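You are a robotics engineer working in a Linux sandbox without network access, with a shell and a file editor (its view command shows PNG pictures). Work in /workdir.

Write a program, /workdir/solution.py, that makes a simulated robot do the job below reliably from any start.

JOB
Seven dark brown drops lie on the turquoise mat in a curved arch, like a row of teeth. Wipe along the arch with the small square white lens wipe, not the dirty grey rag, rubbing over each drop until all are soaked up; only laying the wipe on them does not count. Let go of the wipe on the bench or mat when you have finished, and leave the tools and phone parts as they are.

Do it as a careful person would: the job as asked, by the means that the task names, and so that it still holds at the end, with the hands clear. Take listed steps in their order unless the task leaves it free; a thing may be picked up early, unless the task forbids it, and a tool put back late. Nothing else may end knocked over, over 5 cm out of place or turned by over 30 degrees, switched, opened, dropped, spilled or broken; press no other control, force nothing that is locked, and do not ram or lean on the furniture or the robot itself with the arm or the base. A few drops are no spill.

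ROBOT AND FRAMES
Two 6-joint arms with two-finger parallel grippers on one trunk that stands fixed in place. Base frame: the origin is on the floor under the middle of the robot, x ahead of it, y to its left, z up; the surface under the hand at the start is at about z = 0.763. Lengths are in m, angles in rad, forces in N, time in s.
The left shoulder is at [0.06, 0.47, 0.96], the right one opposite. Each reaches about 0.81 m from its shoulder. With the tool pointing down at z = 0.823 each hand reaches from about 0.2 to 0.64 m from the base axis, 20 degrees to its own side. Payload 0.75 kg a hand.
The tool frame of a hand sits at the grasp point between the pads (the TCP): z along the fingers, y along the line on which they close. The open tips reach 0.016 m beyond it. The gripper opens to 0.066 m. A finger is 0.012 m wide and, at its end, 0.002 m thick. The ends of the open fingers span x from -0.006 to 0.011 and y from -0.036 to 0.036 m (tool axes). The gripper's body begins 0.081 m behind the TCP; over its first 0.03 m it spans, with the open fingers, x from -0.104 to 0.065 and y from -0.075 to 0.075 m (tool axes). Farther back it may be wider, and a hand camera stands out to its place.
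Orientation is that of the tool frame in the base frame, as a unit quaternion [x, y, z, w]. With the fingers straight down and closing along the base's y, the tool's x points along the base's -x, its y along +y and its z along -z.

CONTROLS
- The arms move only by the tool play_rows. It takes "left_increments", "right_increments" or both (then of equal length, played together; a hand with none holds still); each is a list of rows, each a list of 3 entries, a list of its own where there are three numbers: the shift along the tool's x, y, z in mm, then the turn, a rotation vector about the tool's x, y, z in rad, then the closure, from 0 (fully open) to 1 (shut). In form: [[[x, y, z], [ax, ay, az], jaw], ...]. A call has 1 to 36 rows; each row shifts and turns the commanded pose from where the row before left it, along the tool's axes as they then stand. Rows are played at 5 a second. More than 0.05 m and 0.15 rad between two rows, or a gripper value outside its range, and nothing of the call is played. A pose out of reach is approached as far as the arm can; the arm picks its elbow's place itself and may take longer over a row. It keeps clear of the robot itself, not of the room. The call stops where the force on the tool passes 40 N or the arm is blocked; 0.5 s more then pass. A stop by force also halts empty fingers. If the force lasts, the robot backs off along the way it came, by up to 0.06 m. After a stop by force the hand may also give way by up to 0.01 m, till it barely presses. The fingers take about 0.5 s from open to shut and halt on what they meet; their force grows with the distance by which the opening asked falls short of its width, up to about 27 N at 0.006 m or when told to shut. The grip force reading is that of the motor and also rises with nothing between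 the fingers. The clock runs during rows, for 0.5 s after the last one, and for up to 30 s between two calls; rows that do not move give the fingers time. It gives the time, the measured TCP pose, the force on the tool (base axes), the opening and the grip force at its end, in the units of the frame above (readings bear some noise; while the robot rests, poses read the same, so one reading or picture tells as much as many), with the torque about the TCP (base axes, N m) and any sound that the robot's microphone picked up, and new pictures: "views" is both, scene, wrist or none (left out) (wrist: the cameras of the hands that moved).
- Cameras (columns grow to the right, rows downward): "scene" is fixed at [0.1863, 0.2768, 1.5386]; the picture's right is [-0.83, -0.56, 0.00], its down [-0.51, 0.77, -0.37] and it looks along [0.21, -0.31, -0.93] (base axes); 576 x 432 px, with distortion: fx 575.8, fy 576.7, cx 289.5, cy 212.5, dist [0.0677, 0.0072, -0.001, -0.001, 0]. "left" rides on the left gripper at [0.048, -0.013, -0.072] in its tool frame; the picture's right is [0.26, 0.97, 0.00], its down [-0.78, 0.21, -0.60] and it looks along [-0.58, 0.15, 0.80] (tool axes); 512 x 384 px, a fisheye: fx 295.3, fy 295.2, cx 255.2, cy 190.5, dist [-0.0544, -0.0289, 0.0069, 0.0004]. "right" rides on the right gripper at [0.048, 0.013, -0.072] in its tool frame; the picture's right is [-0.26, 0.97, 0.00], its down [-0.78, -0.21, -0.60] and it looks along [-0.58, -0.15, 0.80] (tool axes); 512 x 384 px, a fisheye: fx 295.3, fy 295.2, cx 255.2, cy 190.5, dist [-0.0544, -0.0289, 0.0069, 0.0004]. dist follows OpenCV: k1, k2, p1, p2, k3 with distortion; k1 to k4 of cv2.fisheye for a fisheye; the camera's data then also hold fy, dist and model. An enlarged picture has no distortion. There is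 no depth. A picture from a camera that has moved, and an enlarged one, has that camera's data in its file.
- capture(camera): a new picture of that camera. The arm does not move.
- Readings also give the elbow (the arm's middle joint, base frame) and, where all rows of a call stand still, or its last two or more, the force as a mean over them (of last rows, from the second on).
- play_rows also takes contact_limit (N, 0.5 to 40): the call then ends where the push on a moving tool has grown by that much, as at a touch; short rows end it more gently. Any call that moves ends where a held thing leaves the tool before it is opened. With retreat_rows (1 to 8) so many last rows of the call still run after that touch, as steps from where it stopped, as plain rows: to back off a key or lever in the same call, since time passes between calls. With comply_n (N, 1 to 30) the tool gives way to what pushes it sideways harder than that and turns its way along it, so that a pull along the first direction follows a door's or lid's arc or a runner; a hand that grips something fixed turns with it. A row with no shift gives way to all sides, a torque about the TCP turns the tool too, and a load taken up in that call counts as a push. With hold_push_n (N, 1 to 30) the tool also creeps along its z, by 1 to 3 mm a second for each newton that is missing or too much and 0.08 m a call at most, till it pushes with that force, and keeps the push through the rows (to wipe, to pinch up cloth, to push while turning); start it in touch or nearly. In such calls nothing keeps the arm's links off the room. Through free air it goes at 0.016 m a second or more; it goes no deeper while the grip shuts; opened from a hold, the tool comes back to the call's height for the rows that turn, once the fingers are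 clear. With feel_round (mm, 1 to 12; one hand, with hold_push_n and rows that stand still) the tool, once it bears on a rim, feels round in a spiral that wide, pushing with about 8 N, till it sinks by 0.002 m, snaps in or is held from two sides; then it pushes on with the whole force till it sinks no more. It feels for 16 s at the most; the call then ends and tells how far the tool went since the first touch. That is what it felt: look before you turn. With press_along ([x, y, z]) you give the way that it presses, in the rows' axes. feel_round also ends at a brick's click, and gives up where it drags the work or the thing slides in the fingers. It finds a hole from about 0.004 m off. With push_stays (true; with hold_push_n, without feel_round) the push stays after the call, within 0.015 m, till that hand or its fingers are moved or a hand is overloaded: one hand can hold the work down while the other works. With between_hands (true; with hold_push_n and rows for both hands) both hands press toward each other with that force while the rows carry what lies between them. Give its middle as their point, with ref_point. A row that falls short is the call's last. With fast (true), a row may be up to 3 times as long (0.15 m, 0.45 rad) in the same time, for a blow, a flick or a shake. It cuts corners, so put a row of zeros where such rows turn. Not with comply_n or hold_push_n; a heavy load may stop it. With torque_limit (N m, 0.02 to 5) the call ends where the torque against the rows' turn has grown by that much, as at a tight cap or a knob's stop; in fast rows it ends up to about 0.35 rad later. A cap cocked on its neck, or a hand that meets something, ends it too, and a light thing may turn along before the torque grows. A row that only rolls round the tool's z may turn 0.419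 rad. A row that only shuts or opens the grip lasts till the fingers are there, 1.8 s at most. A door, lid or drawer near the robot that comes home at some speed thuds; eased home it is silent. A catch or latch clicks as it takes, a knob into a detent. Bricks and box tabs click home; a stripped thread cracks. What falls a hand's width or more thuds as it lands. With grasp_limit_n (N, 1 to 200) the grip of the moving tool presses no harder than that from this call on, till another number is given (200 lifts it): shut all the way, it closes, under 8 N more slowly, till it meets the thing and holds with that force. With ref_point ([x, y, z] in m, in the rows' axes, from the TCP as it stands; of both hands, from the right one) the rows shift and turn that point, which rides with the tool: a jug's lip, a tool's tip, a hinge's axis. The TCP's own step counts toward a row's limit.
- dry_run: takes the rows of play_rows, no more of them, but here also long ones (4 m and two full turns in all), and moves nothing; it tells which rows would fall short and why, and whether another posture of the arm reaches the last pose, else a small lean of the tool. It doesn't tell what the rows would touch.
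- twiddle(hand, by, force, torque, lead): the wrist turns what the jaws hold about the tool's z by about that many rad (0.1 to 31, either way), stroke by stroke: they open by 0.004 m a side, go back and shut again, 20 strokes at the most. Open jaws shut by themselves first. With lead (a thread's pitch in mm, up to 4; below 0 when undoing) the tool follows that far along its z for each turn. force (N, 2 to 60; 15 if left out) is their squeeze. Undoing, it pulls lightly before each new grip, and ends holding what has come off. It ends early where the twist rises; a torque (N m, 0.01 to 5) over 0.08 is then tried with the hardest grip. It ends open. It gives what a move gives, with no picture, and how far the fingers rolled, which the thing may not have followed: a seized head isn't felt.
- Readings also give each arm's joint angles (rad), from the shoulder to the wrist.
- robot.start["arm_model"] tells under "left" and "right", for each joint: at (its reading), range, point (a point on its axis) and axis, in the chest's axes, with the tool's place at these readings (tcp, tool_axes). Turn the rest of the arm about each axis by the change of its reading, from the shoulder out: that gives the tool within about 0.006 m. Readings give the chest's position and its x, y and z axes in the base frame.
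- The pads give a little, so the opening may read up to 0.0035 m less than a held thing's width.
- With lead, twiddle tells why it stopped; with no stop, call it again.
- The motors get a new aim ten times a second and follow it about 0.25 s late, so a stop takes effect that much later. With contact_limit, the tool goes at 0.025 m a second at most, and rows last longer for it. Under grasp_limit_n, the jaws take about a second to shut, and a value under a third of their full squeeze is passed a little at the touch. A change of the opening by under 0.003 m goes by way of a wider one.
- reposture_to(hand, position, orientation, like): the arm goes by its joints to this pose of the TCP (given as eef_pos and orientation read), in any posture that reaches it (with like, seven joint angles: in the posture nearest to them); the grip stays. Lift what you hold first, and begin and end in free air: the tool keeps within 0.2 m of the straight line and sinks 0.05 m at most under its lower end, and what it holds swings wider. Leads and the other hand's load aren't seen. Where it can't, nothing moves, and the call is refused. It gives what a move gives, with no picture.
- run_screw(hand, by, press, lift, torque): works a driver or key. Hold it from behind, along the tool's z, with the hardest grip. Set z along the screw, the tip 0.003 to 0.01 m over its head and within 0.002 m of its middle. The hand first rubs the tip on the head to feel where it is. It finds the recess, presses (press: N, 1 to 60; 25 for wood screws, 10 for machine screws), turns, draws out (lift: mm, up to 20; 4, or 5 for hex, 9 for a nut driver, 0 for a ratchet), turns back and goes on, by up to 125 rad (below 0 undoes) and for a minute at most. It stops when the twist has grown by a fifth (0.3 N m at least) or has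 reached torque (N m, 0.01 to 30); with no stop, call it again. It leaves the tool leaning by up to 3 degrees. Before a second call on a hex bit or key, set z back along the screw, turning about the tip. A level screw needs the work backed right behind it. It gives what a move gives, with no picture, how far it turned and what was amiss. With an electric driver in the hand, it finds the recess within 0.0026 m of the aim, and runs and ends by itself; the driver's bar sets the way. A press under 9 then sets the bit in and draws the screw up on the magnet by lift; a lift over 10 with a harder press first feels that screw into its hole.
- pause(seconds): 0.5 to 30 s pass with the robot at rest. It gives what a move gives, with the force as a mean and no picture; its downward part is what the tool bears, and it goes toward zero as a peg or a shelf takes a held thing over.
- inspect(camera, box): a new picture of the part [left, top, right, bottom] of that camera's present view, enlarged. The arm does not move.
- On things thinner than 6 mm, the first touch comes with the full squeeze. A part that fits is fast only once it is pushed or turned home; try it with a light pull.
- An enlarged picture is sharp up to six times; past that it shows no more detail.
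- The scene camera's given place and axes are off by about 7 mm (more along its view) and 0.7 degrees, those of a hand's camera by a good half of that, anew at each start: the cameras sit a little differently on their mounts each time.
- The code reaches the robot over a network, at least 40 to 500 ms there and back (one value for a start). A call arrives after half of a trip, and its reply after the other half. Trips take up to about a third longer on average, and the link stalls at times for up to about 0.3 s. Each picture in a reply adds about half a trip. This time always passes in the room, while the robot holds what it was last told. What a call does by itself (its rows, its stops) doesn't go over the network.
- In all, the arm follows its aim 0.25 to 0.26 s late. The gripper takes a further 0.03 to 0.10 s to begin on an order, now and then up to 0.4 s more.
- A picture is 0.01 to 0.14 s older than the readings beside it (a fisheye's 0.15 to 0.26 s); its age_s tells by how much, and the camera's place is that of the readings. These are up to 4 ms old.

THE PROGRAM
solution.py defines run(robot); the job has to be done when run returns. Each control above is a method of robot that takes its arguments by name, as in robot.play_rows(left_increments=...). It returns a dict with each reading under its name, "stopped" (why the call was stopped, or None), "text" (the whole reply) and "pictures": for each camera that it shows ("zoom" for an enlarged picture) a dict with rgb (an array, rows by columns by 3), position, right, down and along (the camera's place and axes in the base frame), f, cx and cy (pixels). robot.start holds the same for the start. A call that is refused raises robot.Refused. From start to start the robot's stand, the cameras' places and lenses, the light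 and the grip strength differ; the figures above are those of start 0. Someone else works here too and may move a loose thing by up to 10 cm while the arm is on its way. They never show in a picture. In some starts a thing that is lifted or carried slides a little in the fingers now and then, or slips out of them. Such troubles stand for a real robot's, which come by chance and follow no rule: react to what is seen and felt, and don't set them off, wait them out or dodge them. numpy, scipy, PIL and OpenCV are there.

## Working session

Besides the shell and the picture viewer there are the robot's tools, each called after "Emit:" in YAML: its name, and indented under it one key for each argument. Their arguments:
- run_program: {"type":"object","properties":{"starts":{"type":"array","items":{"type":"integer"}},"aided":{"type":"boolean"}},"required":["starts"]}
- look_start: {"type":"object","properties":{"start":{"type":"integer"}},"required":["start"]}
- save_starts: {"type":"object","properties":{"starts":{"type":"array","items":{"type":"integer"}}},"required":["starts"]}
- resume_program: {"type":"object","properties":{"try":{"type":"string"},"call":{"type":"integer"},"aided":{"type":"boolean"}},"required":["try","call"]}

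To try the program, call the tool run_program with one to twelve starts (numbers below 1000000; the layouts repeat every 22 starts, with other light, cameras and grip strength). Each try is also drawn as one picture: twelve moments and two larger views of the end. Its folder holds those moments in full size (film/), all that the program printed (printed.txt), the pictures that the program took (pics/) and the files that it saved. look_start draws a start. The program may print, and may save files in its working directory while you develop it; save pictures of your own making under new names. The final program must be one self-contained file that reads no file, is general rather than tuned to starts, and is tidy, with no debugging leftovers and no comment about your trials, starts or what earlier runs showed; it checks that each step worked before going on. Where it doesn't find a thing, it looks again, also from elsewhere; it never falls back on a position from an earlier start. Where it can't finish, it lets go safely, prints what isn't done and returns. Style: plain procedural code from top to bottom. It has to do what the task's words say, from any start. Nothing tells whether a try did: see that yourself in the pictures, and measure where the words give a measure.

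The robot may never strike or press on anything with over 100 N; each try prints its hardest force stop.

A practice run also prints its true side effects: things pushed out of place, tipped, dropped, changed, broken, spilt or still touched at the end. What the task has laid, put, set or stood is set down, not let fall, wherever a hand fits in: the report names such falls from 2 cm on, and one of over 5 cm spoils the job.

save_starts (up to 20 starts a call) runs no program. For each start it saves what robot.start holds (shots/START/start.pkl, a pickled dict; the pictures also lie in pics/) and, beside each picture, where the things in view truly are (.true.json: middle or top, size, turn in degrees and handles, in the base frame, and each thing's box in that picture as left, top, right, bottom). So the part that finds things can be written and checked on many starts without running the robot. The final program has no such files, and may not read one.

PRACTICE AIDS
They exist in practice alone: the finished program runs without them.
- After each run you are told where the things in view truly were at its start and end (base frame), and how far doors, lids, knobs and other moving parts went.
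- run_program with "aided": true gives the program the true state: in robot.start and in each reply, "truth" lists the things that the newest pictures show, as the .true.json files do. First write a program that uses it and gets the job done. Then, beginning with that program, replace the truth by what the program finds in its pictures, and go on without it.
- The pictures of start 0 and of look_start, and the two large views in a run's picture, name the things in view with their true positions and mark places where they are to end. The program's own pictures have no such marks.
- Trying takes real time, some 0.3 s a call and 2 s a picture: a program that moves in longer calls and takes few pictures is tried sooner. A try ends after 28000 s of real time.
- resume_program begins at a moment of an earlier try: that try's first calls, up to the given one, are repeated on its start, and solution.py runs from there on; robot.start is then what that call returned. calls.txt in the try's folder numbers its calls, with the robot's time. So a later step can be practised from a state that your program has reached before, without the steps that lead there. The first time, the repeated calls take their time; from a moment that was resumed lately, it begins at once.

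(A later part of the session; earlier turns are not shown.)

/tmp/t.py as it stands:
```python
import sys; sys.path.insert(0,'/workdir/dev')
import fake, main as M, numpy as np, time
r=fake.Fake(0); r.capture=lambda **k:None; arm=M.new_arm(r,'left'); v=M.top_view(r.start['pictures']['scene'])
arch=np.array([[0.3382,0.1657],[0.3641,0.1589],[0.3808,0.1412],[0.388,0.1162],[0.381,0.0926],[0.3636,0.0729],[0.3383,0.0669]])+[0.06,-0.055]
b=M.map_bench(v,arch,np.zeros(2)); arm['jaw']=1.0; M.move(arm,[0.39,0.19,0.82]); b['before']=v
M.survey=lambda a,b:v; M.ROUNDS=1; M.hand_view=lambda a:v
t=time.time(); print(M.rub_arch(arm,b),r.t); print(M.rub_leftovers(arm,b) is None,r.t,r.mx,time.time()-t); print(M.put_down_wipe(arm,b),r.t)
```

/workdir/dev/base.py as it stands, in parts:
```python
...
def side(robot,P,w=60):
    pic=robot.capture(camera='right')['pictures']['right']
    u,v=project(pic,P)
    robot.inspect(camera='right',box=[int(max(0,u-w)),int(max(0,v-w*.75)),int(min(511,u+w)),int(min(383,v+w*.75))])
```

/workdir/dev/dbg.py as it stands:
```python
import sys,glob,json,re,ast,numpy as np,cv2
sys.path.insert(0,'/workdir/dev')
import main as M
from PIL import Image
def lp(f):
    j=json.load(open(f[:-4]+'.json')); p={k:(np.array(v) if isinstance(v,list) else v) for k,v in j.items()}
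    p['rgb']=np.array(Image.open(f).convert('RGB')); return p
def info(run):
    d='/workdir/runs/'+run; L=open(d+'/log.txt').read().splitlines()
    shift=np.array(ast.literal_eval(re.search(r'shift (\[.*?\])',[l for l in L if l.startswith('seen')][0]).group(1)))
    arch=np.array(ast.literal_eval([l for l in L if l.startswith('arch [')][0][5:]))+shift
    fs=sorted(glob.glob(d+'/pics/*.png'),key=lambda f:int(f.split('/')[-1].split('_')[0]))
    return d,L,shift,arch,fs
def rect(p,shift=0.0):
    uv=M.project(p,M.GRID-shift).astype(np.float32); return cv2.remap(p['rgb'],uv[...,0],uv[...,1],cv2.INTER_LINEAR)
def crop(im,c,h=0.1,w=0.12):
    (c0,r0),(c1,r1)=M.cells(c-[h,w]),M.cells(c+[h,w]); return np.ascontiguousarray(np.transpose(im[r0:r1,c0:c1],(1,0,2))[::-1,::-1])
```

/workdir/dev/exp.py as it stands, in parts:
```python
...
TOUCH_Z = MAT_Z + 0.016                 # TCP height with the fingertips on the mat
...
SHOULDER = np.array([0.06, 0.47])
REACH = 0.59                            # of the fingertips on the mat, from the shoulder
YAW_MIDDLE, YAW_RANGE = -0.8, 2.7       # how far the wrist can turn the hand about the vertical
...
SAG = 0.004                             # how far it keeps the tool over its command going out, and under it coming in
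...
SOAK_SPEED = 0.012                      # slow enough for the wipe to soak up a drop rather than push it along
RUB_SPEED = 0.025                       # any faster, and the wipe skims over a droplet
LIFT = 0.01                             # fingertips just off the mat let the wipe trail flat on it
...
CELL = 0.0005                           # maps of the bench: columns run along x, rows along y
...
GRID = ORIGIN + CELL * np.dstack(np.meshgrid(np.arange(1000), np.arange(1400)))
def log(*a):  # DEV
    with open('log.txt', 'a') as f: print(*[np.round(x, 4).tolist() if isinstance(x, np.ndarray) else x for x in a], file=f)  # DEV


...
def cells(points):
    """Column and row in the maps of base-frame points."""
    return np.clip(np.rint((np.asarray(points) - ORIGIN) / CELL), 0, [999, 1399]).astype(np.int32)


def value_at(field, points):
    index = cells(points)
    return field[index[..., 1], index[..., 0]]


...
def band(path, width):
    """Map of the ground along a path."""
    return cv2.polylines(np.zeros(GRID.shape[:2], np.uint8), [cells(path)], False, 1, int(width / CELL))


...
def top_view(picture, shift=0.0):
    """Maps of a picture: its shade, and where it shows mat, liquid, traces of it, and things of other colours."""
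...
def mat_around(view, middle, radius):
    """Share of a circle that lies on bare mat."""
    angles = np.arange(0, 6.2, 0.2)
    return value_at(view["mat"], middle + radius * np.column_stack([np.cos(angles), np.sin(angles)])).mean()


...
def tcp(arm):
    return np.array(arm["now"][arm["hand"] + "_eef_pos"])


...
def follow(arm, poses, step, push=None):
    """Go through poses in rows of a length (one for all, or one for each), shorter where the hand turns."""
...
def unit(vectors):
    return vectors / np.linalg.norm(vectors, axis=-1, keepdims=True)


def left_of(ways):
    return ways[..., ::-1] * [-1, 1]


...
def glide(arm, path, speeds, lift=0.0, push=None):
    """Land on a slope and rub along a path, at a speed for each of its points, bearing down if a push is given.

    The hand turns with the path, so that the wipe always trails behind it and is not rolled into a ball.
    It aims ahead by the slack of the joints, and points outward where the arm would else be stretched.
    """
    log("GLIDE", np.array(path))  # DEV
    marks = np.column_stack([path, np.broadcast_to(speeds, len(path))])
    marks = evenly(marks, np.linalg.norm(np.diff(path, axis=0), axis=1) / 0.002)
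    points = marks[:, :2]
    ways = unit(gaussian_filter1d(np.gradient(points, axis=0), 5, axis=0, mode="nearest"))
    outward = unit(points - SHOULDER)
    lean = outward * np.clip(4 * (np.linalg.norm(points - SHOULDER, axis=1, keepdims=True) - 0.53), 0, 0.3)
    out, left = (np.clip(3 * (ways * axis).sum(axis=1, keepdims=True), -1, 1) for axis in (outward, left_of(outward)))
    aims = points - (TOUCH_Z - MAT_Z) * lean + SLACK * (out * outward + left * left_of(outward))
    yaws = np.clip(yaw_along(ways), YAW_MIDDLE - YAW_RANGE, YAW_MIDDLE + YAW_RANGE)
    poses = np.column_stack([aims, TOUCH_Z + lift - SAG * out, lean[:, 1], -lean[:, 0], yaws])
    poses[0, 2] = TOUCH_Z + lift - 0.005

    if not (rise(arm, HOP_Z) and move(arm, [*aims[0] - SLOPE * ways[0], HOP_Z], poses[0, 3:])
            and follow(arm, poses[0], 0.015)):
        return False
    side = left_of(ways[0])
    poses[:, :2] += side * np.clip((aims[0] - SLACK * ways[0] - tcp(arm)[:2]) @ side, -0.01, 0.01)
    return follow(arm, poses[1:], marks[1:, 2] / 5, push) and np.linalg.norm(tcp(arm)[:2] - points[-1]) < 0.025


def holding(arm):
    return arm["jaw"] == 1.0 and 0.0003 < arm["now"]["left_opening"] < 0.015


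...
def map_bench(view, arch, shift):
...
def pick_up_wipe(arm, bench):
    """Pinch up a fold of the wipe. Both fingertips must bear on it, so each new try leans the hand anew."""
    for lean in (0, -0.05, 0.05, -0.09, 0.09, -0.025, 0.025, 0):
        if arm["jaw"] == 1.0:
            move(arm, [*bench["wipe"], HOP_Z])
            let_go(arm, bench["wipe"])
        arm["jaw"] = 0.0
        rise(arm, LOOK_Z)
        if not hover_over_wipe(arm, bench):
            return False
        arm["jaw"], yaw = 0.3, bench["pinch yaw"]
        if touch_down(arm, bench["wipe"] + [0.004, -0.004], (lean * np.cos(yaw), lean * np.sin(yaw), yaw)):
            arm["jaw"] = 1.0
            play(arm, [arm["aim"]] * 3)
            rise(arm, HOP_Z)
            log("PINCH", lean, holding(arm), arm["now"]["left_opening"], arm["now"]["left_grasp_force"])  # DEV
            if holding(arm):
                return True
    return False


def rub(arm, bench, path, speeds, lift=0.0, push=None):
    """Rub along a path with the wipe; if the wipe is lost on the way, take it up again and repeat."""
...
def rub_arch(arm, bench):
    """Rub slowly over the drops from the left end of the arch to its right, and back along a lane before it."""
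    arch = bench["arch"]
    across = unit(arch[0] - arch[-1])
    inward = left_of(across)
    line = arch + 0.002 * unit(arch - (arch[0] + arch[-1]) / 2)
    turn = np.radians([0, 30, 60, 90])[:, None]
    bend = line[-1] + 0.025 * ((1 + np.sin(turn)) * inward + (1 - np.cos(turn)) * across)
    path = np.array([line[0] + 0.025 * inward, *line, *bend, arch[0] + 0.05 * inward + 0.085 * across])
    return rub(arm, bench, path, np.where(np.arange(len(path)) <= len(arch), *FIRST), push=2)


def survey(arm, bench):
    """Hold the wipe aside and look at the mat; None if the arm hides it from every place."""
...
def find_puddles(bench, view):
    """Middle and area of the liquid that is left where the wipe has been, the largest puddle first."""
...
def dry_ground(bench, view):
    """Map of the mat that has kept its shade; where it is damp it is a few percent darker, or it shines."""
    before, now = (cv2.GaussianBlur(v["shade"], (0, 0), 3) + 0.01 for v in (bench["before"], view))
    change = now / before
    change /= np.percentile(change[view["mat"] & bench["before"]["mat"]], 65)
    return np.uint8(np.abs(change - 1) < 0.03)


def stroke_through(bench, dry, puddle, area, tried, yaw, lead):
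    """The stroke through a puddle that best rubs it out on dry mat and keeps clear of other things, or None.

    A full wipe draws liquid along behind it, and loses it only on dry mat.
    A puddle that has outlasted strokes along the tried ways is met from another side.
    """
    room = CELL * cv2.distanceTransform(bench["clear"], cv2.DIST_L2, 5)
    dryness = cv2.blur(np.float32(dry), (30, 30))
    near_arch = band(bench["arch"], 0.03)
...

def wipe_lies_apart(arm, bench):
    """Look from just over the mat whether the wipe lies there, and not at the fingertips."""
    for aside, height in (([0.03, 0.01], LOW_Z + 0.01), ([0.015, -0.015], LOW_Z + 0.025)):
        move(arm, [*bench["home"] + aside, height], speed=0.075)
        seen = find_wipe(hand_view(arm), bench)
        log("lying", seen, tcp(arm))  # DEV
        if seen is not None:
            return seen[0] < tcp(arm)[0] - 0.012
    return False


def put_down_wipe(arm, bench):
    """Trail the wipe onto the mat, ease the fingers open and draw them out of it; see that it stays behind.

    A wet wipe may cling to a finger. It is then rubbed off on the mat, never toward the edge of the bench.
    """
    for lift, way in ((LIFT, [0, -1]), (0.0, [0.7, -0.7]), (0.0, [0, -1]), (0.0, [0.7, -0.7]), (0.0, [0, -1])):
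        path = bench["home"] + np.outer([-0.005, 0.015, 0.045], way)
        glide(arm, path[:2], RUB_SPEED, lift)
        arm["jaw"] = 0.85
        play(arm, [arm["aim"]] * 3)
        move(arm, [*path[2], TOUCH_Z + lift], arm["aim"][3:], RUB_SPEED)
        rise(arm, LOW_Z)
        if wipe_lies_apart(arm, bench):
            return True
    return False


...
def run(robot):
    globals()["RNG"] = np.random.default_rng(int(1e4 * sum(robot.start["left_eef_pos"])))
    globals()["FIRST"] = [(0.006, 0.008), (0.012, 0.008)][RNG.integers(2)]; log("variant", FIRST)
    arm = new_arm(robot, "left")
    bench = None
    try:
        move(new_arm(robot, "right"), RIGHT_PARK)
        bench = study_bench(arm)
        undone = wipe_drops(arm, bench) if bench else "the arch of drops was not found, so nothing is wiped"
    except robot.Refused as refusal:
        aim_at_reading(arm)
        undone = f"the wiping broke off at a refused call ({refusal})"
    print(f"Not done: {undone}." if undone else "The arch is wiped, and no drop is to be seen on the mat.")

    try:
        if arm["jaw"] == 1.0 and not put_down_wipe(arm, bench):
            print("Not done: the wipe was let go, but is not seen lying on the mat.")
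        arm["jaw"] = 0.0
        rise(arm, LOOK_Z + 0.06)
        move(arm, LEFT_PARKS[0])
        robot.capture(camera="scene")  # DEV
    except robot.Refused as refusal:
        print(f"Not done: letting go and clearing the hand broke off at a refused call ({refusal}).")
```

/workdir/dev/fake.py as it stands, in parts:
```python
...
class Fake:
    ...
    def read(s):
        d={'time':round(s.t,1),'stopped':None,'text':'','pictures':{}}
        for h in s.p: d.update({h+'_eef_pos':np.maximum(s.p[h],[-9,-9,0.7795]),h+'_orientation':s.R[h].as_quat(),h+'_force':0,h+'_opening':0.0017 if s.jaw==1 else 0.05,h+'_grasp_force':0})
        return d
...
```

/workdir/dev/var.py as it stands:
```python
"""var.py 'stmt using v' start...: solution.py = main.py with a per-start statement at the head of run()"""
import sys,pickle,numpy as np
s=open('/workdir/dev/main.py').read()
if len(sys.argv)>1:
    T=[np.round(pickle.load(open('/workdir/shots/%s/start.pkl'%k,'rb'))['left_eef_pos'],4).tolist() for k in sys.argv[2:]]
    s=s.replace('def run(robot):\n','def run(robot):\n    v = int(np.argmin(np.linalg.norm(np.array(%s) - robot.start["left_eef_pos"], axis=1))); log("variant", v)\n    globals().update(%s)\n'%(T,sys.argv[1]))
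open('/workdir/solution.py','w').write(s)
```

View /tmp/o.png

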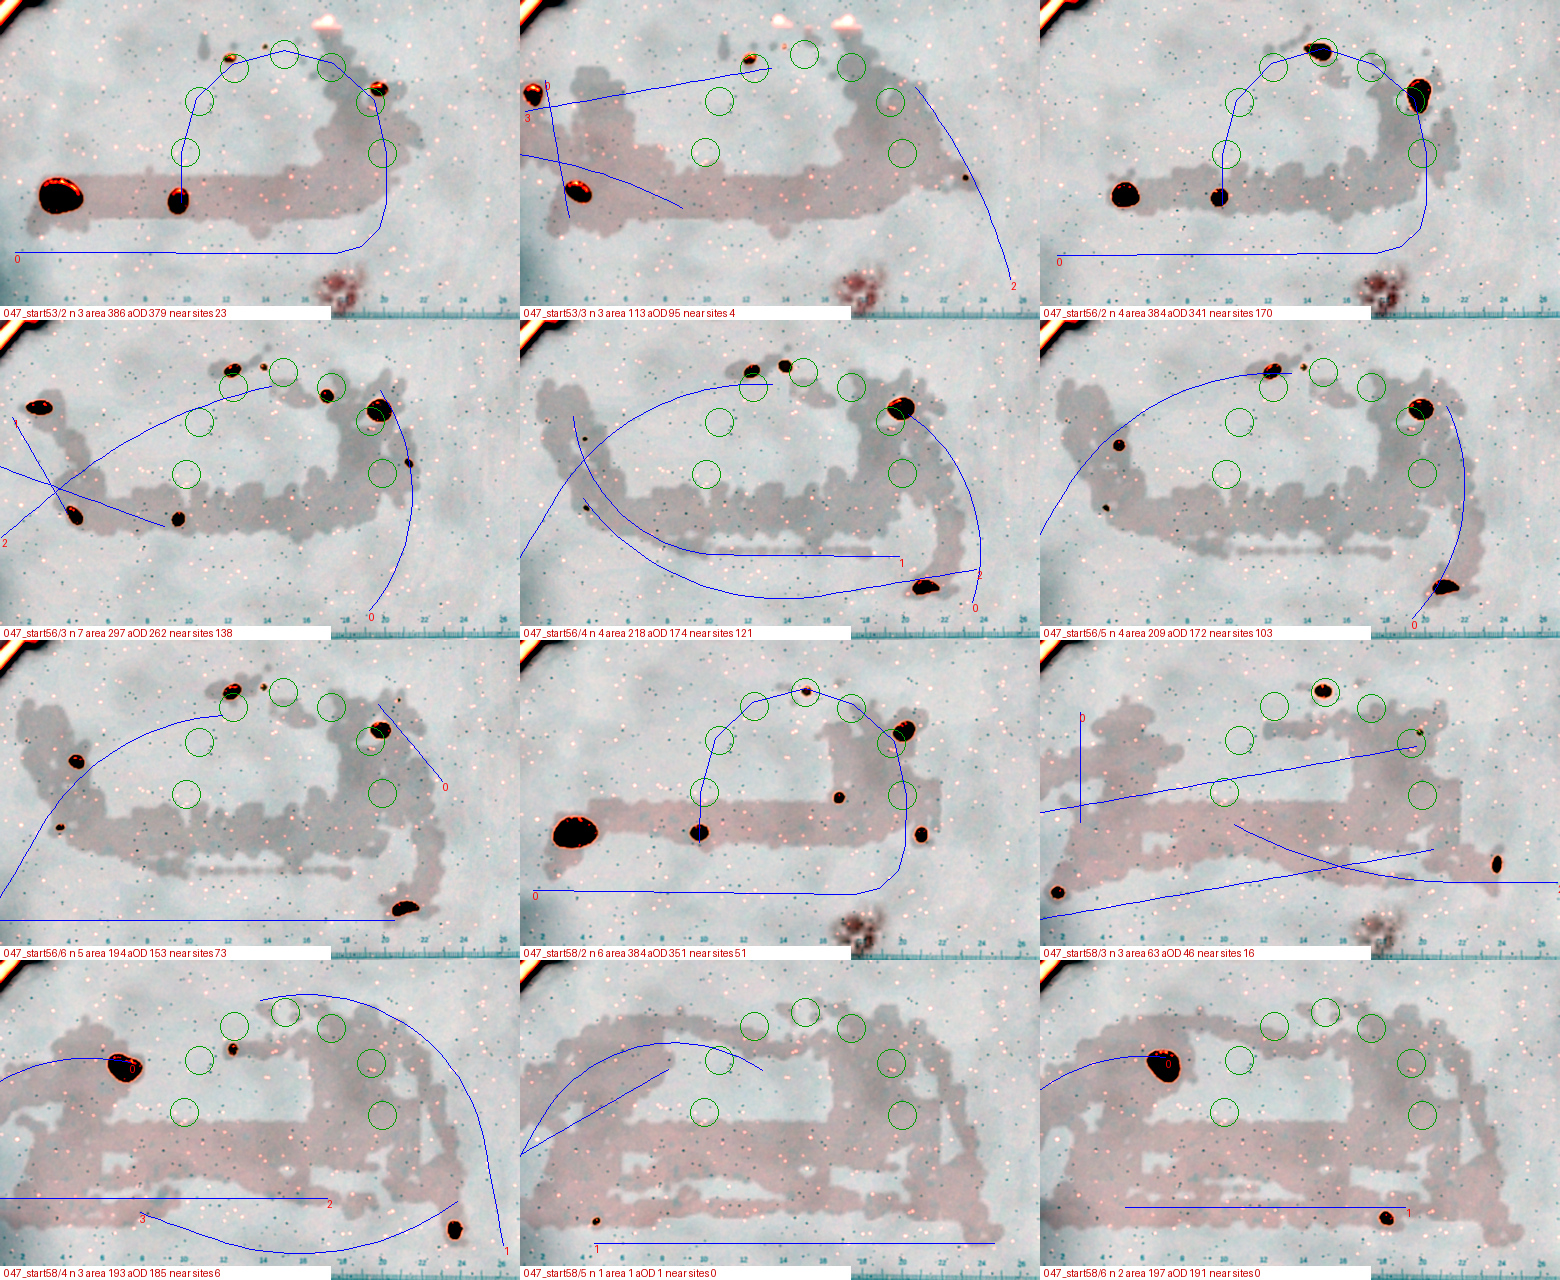

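```bash
cd /workdir/dev; python - <<'E'
import glob,re,ast,numpy as np,sys
sys.argv=['x','047']; import eff
for d in sorted(glob.glob('/workdir/runs/047*')):
    L=open(d+'/log.txt').read().splitlines(); k=0; G=None
    for i,l in enumerate(L):
        if l.startswith('GLIDE'): G=i
        if l.startswith('HANDPIC'):
            k+=1
            P=[p for p in eff.rows if p['run']==d.split('/')[-1] and p.get('k')==k]
            if P:
                zs=[ast.literal_eval(re.search(r'\[.*?\]',x)[0])[2] for x in L[G+1:i]]
                j=next(n for n,z in enumerate(zs) if z<0.805); P[0]['zs']=zs[j:]
R=[p for p in eff.rows if len(p.get('zs',[]))>2]
def show(name,Q):
    f=lambda j:(np.mean([p['zs'][j]-0.789 for p in Q])*1000).round(1).item(); g=lambda j:(np.std([p['zs'][j] for p in Q])*1000).round(1).item()
    print(name,len(Q),'land',f(0),g(0),'next',f(1),g(1),'then',f(2),g(2),'end',f(-1),g(-1),'left',np.mean([min(p['after']/p['area'],1.5) for p in Q]).round(2))
for lo,hi in((-1,-0.8),(-0.8,-0.3),(-0.3,0.3),(0.3,0.8),(0.8,1)): show((lo,hi),[p for p in R if lo<=p['out']<=hi])
for r in sorted({p['run'] for p in R}): show(r,[p for p in R if p['run']==r])
for lo,hi in((0.77,0.781),(0.781,0.784),(0.784,0.787),(0.787,0.79),(0.79,0.81)): show((lo,hi),[p for p in R if lo<=(p['zs'][1]+p['zs'][2])/2<hi])
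E
grep -n -E "PINCH|SURVEY|^wipe|HANDPIC" -B1 ../runs/047_start61/log.txt | grep -v "^--" | grep -v -E "hidden|HANDPIC" | cut -c1-150 | head -22; grep -B3 -A3 stopped ../runs/047_start60/log.txt | cut -c1-260; python ov.py 047_start52:2:3 047_start55:2:3 047_start59:2:3 047_start60:2:3 047_start61:2:3 | grep area
```

```text
(-1, -0.8) 35 land -6.9 2.7 next -6.8 1.8 then -5.6 2.6 end -2.3 2.0 left 0.28
(-0.8, -0.3) 17 land -4.5 4.3 next -6.8 1.7 then -6.6 1.8 end -3.0 2.4 left 0.35
(-0.3, 0.3) 21 land 0.6 2.7 next -4.2 3.0 then -3.5 3.0 end -3.6 2.7 left 0.38
(0.3, 0.8) 13 land -0.8 1.2 next -1.2 2.1 then -1.4 2.6 end -2.0 2.7 left 0.3
(0.8, 1) 16 land -0.9 0.9 next -0.7 1.6 then -0.9 1.1 end -1.4 2.0 left 0.01
047_start52 16 land -2.3 5.1 next -5.2 4.1 then -4.8 3.8 end -2.3 2.5 left 0.41
047_start53 10 land -0.6 4.4 next -3.3 3.5 then -2.4 3.4 end -2.0 2.7 left 0.27
047_start55 15 land -3.1 3.3 next -4.7 2.4 then -4.1 2.5 end -3.0 1.5 left 0.1
047_start56 13 land -4.2 4.3 next -6.6 2.3 then -6.2 2.5 end -5.7 1.8 left 0.65
047_start58 13 land -3.1 2.5 next -3.9 2.2 then -3.6 2.3 end -2.8 1.3 left 0.0
047_start59 11 land -1.5 2.7 next -1.3 2.6 then -1.3 2.1 end -0.3 1.8 left 0.02
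047_start60 13 land -4.0 3.6 next -4.6 3.5 then -3.7 3.4 end -2.3 1.5 left 0.45
047_start61 11 land -7.1 3.0 next -6.6 1.5 then -5.4 2.1 end -1.1 2.2 left 0.22
(0.77, 0.781) 11 land -7.2 3.7 next -8.7 0.5 then -8.5 0.5 end -3.6 1.4 left 0.59
(0.781, 0.784) 38 land -4.7 4.0 next -6.6 1.5 then -6.5 1.3 end -3.8 2.5 left 0.29
(0.784, 0.787) 21 land -3.0 4.1 next -5.2 1.8 then -2.8 1.3 end -1.9 2.1 left 0.19
(0.787, 0.79) 29 land -0.4 1.7 next -0.7 0.9 then -0.6 0.9 end -1.2 1.6 left 0.22
(0.79, 0.81) 3 land 0.7 0.8 next 1.8 0.9 then 1.7 0.7 end 1.0 1.5 left 0.0
10-    5  t 14.8 [0.3981, 0.2398, 0.8594] [1.0, -1.0, 10.0] [0.0, 0.0, 0.0] F [14.5, -9.9, -3.7] open 0.066   
11:wipe [0.394, 0.2385] hand camera [0.3984, 0.2427]
17-    5  t 24.8 [0.3945, 0.2413, 0.8214] [3.0, -7.0, 13.0] [0.0, 0.0, 0.0] F [-1.3, 0.6, -10.1] open 0.0   
18:PINCH 0 False 0.0 24.4
24-    1  t 32.8 [0.3961, 0.2417, 0.8611] [3.0, -3.0, 8.0] [0.0, 0.0, 0.0] F [-5.5, 3.6, -7.1] open 0.0659   
25:wipe [0.394, 0.2385] hand camera [0.4006, 0.2369]
31-    5  t 43.2 [0.3945, 0.2408, 0.8211] [3.0, -6.0, 13.0] [-0.05, -0.0, 0.0] F [-0.8, 2.1, -10.6] open 0.0007   
32:PINCH -0.05 True 0.0007 30.1
45-    36 2 t 100.0 [0.3516, 0.2362, 0.7791] [-5.0, 12.0, -10.0] [-0.0, -0.0, -3.13] F [7.6, -19.8, 8.6] open 0.0002   
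53-    1  t 114.5 [0.3567, 0.2423, 0.8642] [-0.0, -6.0, 5.0] [0.0, 0.0, 0.0] F [-4.4, 2.7, -6.9] open 0.0661   
54:wipe [0.3516, 0.2362] hand camera [0.3688, 0.238]
55-    1  t 117.3 [0.3748, 0.2424, 0.874] [-1.0, -4.0, -5.0] [0.0, 0.0, 0.0] F [-13.7, 7.6, -0.8] open 0.0661   
56:wipe [0.3688, 0.238] hand camera [0.3691, 0.239]
63-    5  t 130.4 [0.37, 0.242, 0.8251] [3.0, -8.0, 9.0] [0.0, 0.0, 1.55] F [-1.2, 0.4, -8.9] open 0.0023   
64:PINCH 0 True 0.0023 31.2
74-    36 2 t 182.9 [0.3571, 0.2363, 0.7801] [-11.0, 10.0, -10.0] [-0.0, -0.0, -3.13] F [8.9, -17.3, 9.5] open 0.0018   
80:SURVEY area 407 [(270, 0.452, 0.113), (84, 0.393, 0.057), (31, 0.456, 0.093), (22, 0.447, 0.134)]
88-    36  t 220.5 [0.3662, 0.2651, 0.7866] [-4.0, -6.0, 6.0] [-0.0, -0.0, -2.45] F [12.7, -9.2, -7.6] open 0.0017   
100-    36  t 258.6 [0.4032, 0.2546, 0.7831] [-5.0, -7.0, 7.0] [-0.0, -0.0, -3.5] F [12.2, -8.4, -7.2] open 0.0017   
109-    36  t 279.5 [0.3238, 0.1904, 0.7871] [-5.0, -7.0, 6.0] [-0.0, -0.0, -2.44] F [10.5, -11.8, -7.0] open 0.0017   
117:SURVEY area 746 [(623, 0.448, 0.121), (117, 0.392, 0.072), (6, 0.387, 0.126)]
125-    36  t 315.4 [0.379, 0.2752, 0.7892] [-4.0, -8.0, 4.0] [-0.0, -0.0, -2.96] F [13.7, -9.9, -7.5] open 0.0017   
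    36  t 297.5 [0.406, 0.2333, 0.7824] [-7.0, -2.0, 11.0] [0.0, 0.0, -2.63] F [13.3, -10.1, -7.4] open 0.0015   
    36  t 305.5 [0.3779, 0.2826, 0.7853] [-8.0, -2.0, 8.0] [-0.0, -0.0, -2.63] F [12.0, -7.7, -8.3] open 0.0015   
HANDPIC
    3  t 307.4 [0.3768, 0.2833, 0.7962] [-7.0, -2.0, 38.0] [-0.0, -0.0, -2.63] F [4.6, -3.2, 2.1] open 0.0015 stopped in row 3 (left hand): the force on the tool passed its limit at 40 N (the readings are from after the stop); the commanded pose is now the mea
    3  t 308.8 [0.3708, 0.2818, 0.8262] [-1.0, -1.0, 8.0] [-0.0, -0.0, -2.63] F [12.4, -6.3, -7.7] open 0.0015   
STROKE [0.4176, 0.1637] 17 heading 240 to [0.3337, 0.0043] cost 14.7
STYLE 0.004 0.008 -0.005
047_start52/2 n 6 area 380 aOD 325 near sites 52
047_start55/2 n 4 area 230 aOD 232 near sites 109
047_start59/2 n 6 area 308 aOD 252 near sites 70
047_start60/2 n 4 area 303 aOD 287 near sites 154
047_start61/2 n 5 area 336 aOD 283 near sites 261
```

```bash
cd /workdir/dev; grep -h -o "stopped in[^;]*" ../runs/0[2-4]*/log.txt | sed -E 's/[0-9]+/N/g' | cut -c1-130 | sort | uniq -c | sort -rn | head -6; grep -H "PINCH" ../runs/0[34]*/log.txt | awk '$3=="True" && $4<0.0012' | cut -c9-80
python - <<'E'
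s=open('exp.py').read()
def rep(a,b):
    global s
    assert s.count(a)==1,(s.count(a),a); s=s.replace(a,b)
rep('''    globals()["RNG"] = np.random.default_rng(int(1e4 * sum(robot.start["left_eef_pos"])))
    globals()["FIRST"] = [(0.006, 0.008), (0.012, 0.008)][RNG.integers(2)]; log("variant", FIRST)
''','')
a=s.index('SAG = '); b=s.index('CELL = ')
s=s[:a]+'''SAG = 0.006                             # how far it keeps the tool over its command going out, and under it coming in
SLOPE = 0.04                            # how far the hand goes on while it lands
SOAK_SPEED = 0.006                      # slow enough for the wipe to take up a whole drop
DRAW_SPEED = 0.012                      # slow enough for liquid to follow a full wipe
LIFT = 0.011                            # fingertips this far off the mat let the wipe trail flat on it
TAIL = 0.035                            # how far the wipe trails behind the fingertips
OFFSETS = [0.007, 0.001, 0.012]         # how far it may trail to their right
MARGIN = 0.026                          # room that a stroke leaves to other things and to the edge of the mat
STEP = 0.01                             # strokes are planned in pieces of this length
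SPECK = 4e-6                            # area under which a dot is not told from the grain of the mat
DROPS = 7
ROUNDS = 7

'''+s[b:]
rep('''def left_of(ways):''','''def way_of(headings):
    return np.stack([np.cos(headings), np.sin(headings)], -1)


def left_of(ways):''')
rep('''    angles = np.arange(0, 6.2, 0.2)
    return value_at(view["mat"], middle + radius * np.column_stack([np.cos(angles), np.sin(angles)])).mean()''',
'''    return value_at(view["mat"], middle + radius * way_of(np.arange(0, 6.2, 0.2))).mean()''')
rep('''    poses = np.column_stack([aims, TOUCH_Z + lift - SAG * out, lean[:, 1], -lean[:, 0], yaws])
    poses[0, 2] = TOUCH_Z + lift - 0.005
''','''    poses = np.column_stack([aims, TOUCH_Z + lift + SAG * (0.5 - out), lean[:, 1], -lean[:, 0], yaws])
    poses[0, 2] = TOUCH_Z + lift - SAG * (0.4 + 0.5 * out[0, 0]) if lift else TOUCH_Z - 0.005
''')
rep('''    return follow(arm, poses[1:], marks[1:, 2] / 5, push) and np.linalg.norm(tcp(arm)[:2] - points[-1]) < 0.025
''','''    for part in np.array_split(np.arange(1, len(poses)), len(poses) // 20 + 1):
        if not follow(arm, poses[part], marks[part, 2] / 5, push):
            return False
        poses[:, 2] += 0.6 * np.clip(TOUCH_Z + lift - tcp(arm)[2], -0.005, 0.005)
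    return np.linalg.norm(tcp(arm)[:2] - points[-1]) < 0.025
''')
rep('''    for lean in (0, -0.05, 0.05, -0.09, 0.09, -0.025, 0.025, 0):
''','''    for tries, lean in enumerate((0, -0.05, 0.05, -0.09, 0.09, -0.025, 0.025, 0)):
''')
rep('''            if holding(arm):
                return True
    return False
''','''            if holding(arm) and (arm["now"]["left_opening"] > 0.001 or tries > 3):
                return True
    return False
''')
rep('''        if holding(arm):
            return done
    return False''','''        if done or holding(arm):
            return done and (holding(arm) or pick_up_wipe(arm, bench))
    return False''')
rep('len(arch), *FIRST), push=2)','len(arch), SOAK_SPEED, DRAW_SPEED), push=2)')
a=s.index('def stroke_through'); b=s.index('def wipe_lies_apart')
s=s[:a]+'''def stroke_through(bench, dry, puddle, area, tried):
    """The stroke through a puddle that best rubs it out on dry mat and keeps clear of other things, or None.

    A full wipe draws liquid along behind it, gathers more on damp mat and loses it on dry mat.
    Strokes set out in all directions and grow piece by piece; the best of each place and heading is kept.
    A puddle that has outlasted strokes along the tried ways is met from another side.
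    """
    room = CELL * cv2.distanceTransform(bench["clear"], cv2.DIST_L2, 5)
    room[np.linalg.norm(GRID - SHOULDER, axis=2) > REACH] = 0
    margin = min(MARGIN, value_at(room, puddle) - 0.003)
    dryness = cv2.blur(np.float32(dry), (36, 36))
    near_arch = band(bench["arch"], 0.03)
    turns = np.array([0, 0.22, -0.22])

    straight_ahead = YAW_MIDDLE - np.pi / 2
    headings = straight_ahead + np.arange(-YAW_RANGE - 0.3, YAW_RANGE + 0.3, 0.11)
    along = np.arange(-0.035, 0.03, STEP)
    paths = puddle + along[:, None] * way_of(headings)[:, None]
    free = (value_at(room, paths) > np.minimum(margin, np.interp(along, along[[0, 3]], [0.012, MARGIN]))).all(axis=1)
    paths, headings = paths[free, 3:], headings[free]
    tails = paths[:, -1] - TAIL * way_of(headings)
    loads = np.full(len(paths), 1e6 * area + 30)
    costs = 8 * np.maximum(way_of(headings) @ np.reshape(tried, (-1, 2)).T, 0).sum(axis=1)

    best_cost, best = np.inf, None
    for steps in range(45):
        paths, headings, tails, loads, costs = (np.repeat(x, 3, axis=0) for x in (paths, headings, tails, loads, costs))
        turn = np.resize(turns, len(paths))
        headings = headings + turn
        tips = paths[:, -1] + STEP * way_of(headings)
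        paths = np.concatenate([paths, tips[:, None]], axis=1)
        tails = tips + TAIL * unit(tails - tips)
        loads = np.maximum(loads + 2 - 8.5 * value_at(dryness, tails), 0)
        costs = costs + 0.2 + 3 * np.abs(turn) + 0.6 * value_at(near_arch, tails)
        free = ((np.minimum(value_at(room, tips), value_at(room, tails)) > min(MARGIN, margin + 0.001 * steps))
                & (np.abs(headings - straight_ahead) < YAW_RANGE + 0.3))
        order = np.flatnonzero(free)[np.argsort((loads + costs)[free])]
        if not len(order):
            break
        places = np.rint(np.column_stack([tips / 0.008, headings / 0.22])[order]) @ [1, 1e3, 1e6]
        keep = order[np.sort(np.unique(places, return_index=True)[1])]
        paths, headings, tails, loads, costs = (x[keep] for x in (paths, headings, tails, loads, costs))
        if steps >= 3 and loads[0] + costs[0] < best_cost:
            best_cost, best = loads[0] + costs[0], paths[0]
    if best is not None: log("STROKE", puddle, round(area * 1e6), "heading", round(np.degrees(np.arctan2(*(best[1] - best[0])[::-1]))) % 360, "to", best[-1], "cost", round(best_cost, 1), "n", len(best))  # DEV
    return best if best is None else best + OFFSETS[len(tried) % len(OFFSETS)] * left_of(unit(np.gradient(best, axis=0)))


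def rub_leftovers(arm, bench):
    """Rub over whatever liquid is still to be seen; gives the puddles left at the end, or None if unseen."""
    strokes = []
    for rounds_left in range(ROUNDS, -1, -1):
        view = survey(arm, bench)
        puddles = view and find_puddles(bench, view)
        if not puddles or not rounds_left:
            return puddles
        dry = dry_ground(bench, view)
        passed = np.zeros_like(dry)
        for middle, area in puddles[:4]:
            tried = [way for place, way in strokes if np.linalg.norm(place - middle) < 0.008]
            path = None if value_at(passed, middle) else stroke_through(bench, dry & ~passed, middle, area, tried)
            if path is None:
                log("SKIP")  # DEV
                continue
            log("STYLE", len(tried) % 3)  # DEV
            speeds = np.where(STEP * np.arange(len(path)) < 2 * TAIL, SOAK_SPEED, DRAW_SPEED)
            if not rub(arm, bench, path, speeds, LIFT) and not holding(arm):
                return puddles
            strokes.append((middle, unit(path[1] - path[0])))
            passed |= band(path, 0.024)
        if not passed.any():
            return puddles


'''+s[b:]
rep('((LIFT, [0, -1]), (0.0,','((0.004, [0, -1]), (0.0,')
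s=s.replace('RUB_SPEED','2 * DRAW_SPEED')
open('main.py','w').write(s)
E
cp main.py main_v10.py; cat > plan.py <<'E'
from dbg import *
import time
from PIL import ImageDraw
T=[]
for arg in sys.argv[1:]:
    run,k=arg.split(':'); d,L,shift,arch,fs=info(run); Z=[f for f in fs if 'zoom' in f]; nS=sum(l.startswith('SURVEY') for l in L); Z=Z[-nS-1:]
    b=M.map_bench(M.top_view(lp([f for f in fs if 'scene' in f][1]),shift),arch,shift); b['before']=M.top_view(lp(Z[0]),shift); b['rubbed'][:]=1
    p=lp(Z[int(k)]); v=M.top_view(p,shift); P=M.find_puddles(b,v); dry=M.dry_ground(b,v); passed=np.zeros_like(dry)
    im=rect(p,shift); im[(dry==0)]=im[dry==0]*0.75; im[b['clear']==0]=im[b['clear']==0]*0.5
    for (m,a),c in zip(P[:4],((255,0,0),(255,255,0),(255,0,255),(255,255,255))):
        if M.value_at(passed,m): continue
        t=time.time(); path=M.stroke_through(b,dry&~passed,m,a,[]); print(arg,round(a*1e6),None if path is None else len(path),round(time.time()-t,2),end=' | ')
        if path is not None: cv2.polylines(im,[M.cells(path)],False,c,2); cv2.circle(im,tuple(M.cells(path[-1]).tolist()),6,c,-1); passed|=M.band(path,0.024)
    T.append(cv2.resize(crop(im,arch.mean(0)+[-0.02,0.025],0.1,0.16),(512,320),interpolation=cv2.INTER_AREA))
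while len(T)%3: T.append(T[0]*0)
Image.fromarray(np.vstack([np.hstack(T[i:i+3]) for i in range(0,len(T),3)])).save('/tmp/o.png')
E
python plan.py 047_start53:1 047_start58:1 047_start58:3 047_start56:1 047_start56:3 046_start55:3 046_start59:1 047_start52:4 047_start59:3
```

```text
     21 stopped in row N (left hand): the force on the tool passed i  
     13 stopped in row N (left hand): the force on the tool passed its limit at N N (the readings are from after the stop)
     12 stopped in row N (left hand): the force on the tool passed   ['stopped in row N (left hand)']
     10 stopped in row N (left hand)']
      2 stopped in row N (left hand): the held thing left the tool
036_start10/log.txt:PINCH -0.09 True 0.0008
043_start44/log.txt:PINCH 0 True 0.0009 28.2
045_start44/log.txt:PINCH 0 True 0.0011 27.7
047_start61/log.txt:PINCH -0.05 True 0.0007 30.1
047_start53:1 294 49 0.09 | 047_start53:1 100 43 0.07 | 047_start53:1 10 13 0.11 | 047_start58:1 260 49 0.11 | 047_start58:1 77 31 0.16 | 047_start58:1 51 36 0.08 | 047_start58:3 167 49 0.11 | 047_start58:3 15 19 0.15 | 047_start56:1 152 35 0.05 | 047_start56:1 129 47 0.09 | 047_start56:1 78 42 0.13 | 047_start56:1 55 41 0.07 | 047_start56:3 110 33 0.05 | 047_start56:3 32 20 0.11 | 047_start56:3 28 28 0.11 | 046_start55:3 67 30 0.16 | 046_start55:3 39 26 0.09 | 046_start55:3 24 31 0.12 | 046_start59:1 217 46 0.2 | 046_start59:1 100 33 0.16 | 046_start59:1 81 25 0.18 | 047_start52:4 24 23 0.1 | 047_start52:4 19 14 0.23 | 047_start52:4 18 14 0.15 | 047_start59:3 244 49 0.13 | 
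```

View /tmp/o.png

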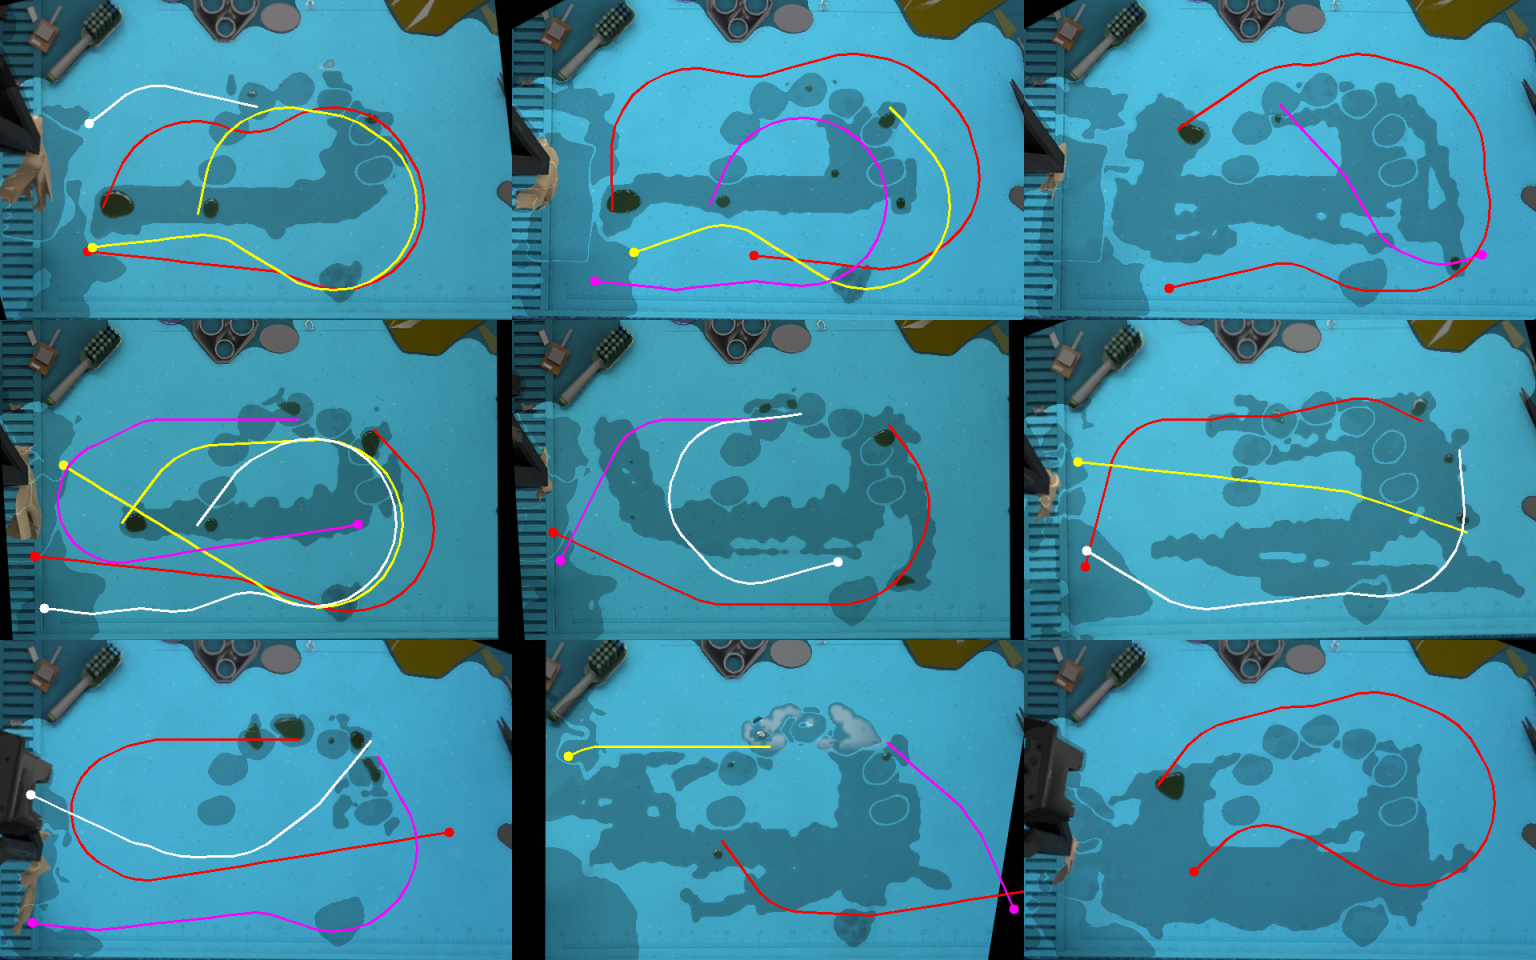

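```bash
cd /workdir/dev; python - <<'E'
s=open('main.py').read()
def rep(a,b):
    global s
    assert s.count(a)==1,(s.count(a),a); s=s.replace(a,b)
a=s.index('def stroke_through'); b=s.index('def wipe_lies_apart')
s=s[:a]+'''def stroke_through(bench, dry, puddle, area, tried):
    """The stroke through a puddle that best rubs it out on dry mat and keeps clear of other things, or None.

    A full wipe draws liquid along behind it, gathers more on damp mat and loses it on dry mat.
    Strokes set out in all directions and grow piece by piece; the best of each place and heading is kept.
    A puddle that has outlasted strokes along the tried ways is met from another side.
    The stroke is given as two lines: that of the fingertips, and that of the trailing end of the wipe.
    """
    room = CELL * cv2.distanceTransform(bench["clear"], cv2.DIST_L2, 5)
    margin = min(MARGIN, value_at(room, puddle) - 0.003)
    dryness = cv2.blur(np.float32(dry), (36, 36))
    near_arch = band(bench["arch"], 0.03)
    middle_heading, heading_range = YAW_MIDDLE - np.pi / 2, YAW_RANGE + 0.3

    headings = middle_heading + np.arange(-heading_range, heading_range, 0.11)
    along = np.arange(-TAIL, TAIL, STEP)
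    lines = puddle + along[:, None] * way_of(headings)[:, None]
    free = (value_at(room, lines) > np.minimum(margin, np.interp(along, [-TAIL, 0], [0.012, MARGIN]))).all(axis=1)
    tips, headings = lines[free][:, along > -STEP], headings[free]
    tails = tips - TAIL * way_of(headings)[:, None]
    loads = np.full(len(tips), 1e6 * area + 30)
    costs = 8 * np.maximum(way_of(headings) @ np.reshape(tried, (-1, 2)).T, 0).sum(axis=1)

    best_cost, best = np.inf, None
    for pieces in range(45):
        tips, tails, headings, loads, costs = (np.repeat(x, 3, axis=0) for x in (tips, tails, headings, loads, costs))
        turns = np.resize([0, 0.22, -0.22], len(tips))
        headings += turns
        tip = tips[:, -1] + STEP * way_of(headings)
        tail = tip + TAIL * unit(tails[:, -1] - tip)
        tips, tails = np.hstack([tips, tip[:, None]]), np.hstack([tails, tail[:, None]])
        loads = np.maximum(loads + 2 - 8.5 * value_at(dryness, tail), 0)
        costs += 0.2 + 3 * np.abs(turns) + 0.6 * value_at(near_arch, tail)
        free = ((np.minimum(value_at(room, tip), value_at(room, tail)) > min(MARGIN, margin + 0.001 * pieces))
                & (np.linalg.norm(tip - SHOULDER, axis=1) < REACH) & (abs(headings - middle_heading) < heading_range))
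        if not free.any():
            break
        order = np.flatnonzero(free)[np.argsort((loads + costs)[free])]
        places = np.rint(np.column_stack([tip / 0.008, headings / 0.22])[order]) @ [1, 1e3, 1e6]
        keep = order[np.sort(np.unique(places, return_index=True)[1])]
        tips, tails, headings, loads, costs = (x[keep] for x in (tips, tails, headings, loads, costs))
        if pieces >= 3 and loads[0] + costs[0] < best_cost:
            best_cost, best = loads[0] + costs[0], (tips[0], tails[0])
    if best is not None: log("STROKE", puddle, round(area * 1e6), "heading", round(np.degrees(np.arctan2(*(best[0][1] - best[0][0])[::-1]))) % 360, "to", best[0][-1], "cost", round(best_cost, 1), "n", len(best[0]))  # DEV
    return best


def rub_leftovers(arm, bench):
    """Rub over whatever liquid is still to be seen; gives the puddles left at the end, or None if unseen."""
    strokes = []
    while True:
        view = survey(arm, bench)
        puddles = view and find_puddles(bench, view)
        if not puddles or len(strokes) >= STROKES:
            return puddles
        dry = dry_ground(bench, view)
        passed = np.zeros_like(dry)
        for middle, area in puddles[:3]:
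            tried = [way for place, way in strokes if np.linalg.norm(place - middle) < 0.008]
            stroke = None if value_at(passed, middle) else stroke_through(bench, dry & ~passed, middle, area, tried)
            if stroke is None:
                log("SKIP")  # DEV
                continue
            log("STYLE", len(tried) % 3)  # DEV
            tips, tails = stroke
            ways = unit(np.gradient(tips, axis=0))
            path = tips + OFFSETS[len(tried) % len(OFFSETS)] * left_of(ways)
            speeds = np.where(STEP * np.arange(len(path)) < 2 * TAIL, SOAK_SPEED, DRAW_SPEED)
            if not rub(arm, bench, path, speeds, LIFT) and not holding(arm):
                return puddles
            strokes.append((middle, ways[0]))
            passed |= band(tails, 0.024)
        if not passed.any():
            return puddles


'''+s[b:]
rep('ROUNDS = 7','STROKES = 15')
rep('MARGIN = 0.026','MARGIN = 0.032')
rep('DRAW_SPEED = 0.012','DRAW_SPEED = 0.013')
rep('"left_opening"] > 0.001 or','"left_opening"] > 0.0012 or')
open('main.py','w').write(s)
p=open('plan.py').read()
p=p.replace("path=M.stroke_through(b,dry&~passed,m,a,[]);","path,tr=M.stroke_through(b,dry&~passed,m,a,[]) or (None,None);").replace("M.band(path,0.024)","M.band(tr,0.024)").replace("P[:4]","P[:3]")
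open('plan.py','w').write(p)
E
python plan.py 047_start53:1 047_start58:1 047_start58:3 047_start56:1 047_start56:3 046_start55:3 046_start55:4 047_start52:4 047_start59:3; echo; sed -i 's/M.ROUNDS=1/M.STROKES=3/' /tmp/t.py; (cd /tmp; python t.py); python var.py
```

```text
047_start53:1 294 50 0.04 | 047_start53:1 100 22 0.03 | 047_start53:1 40 25 0.07 | 047_start58:1 260 50 0.06 | 047_start58:1 77 43 0.08 | 047_start58:1 51 24 0.04 | 047_start58:3 167 50 0.06 | 047_start58:3 45 19 0.02 | 047_start58:3 15 23 0.09 | 047_start56:1 152 38 0.07 | 047_start56:1 129 50 0.04 | 047_start56:1 78 44 0.06 | 047_start56:3 110 36 0.06 | 047_start56:3 66 22 0.02 | 047_start56:3 32 43 0.07 | 046_start55:3 67 26 0.09 | 046_start55:3 39 28 0.06 | 046_start55:3 28 19 0.1 | 046_start55:4 43 21 0.1 | 046_start55:4 39 23 0.09 | 046_start55:4 24 33 0.08 | 047_start52:4 24 24 0.04 | 047_start52:4 19 14 0.17 | 047_start52:4 18 19 0.06 | 047_start59:3 244 47 0.06 | 
True 69.2
False 303.4 0.13549686143975523 0.4212961196899414
True 318.0
```

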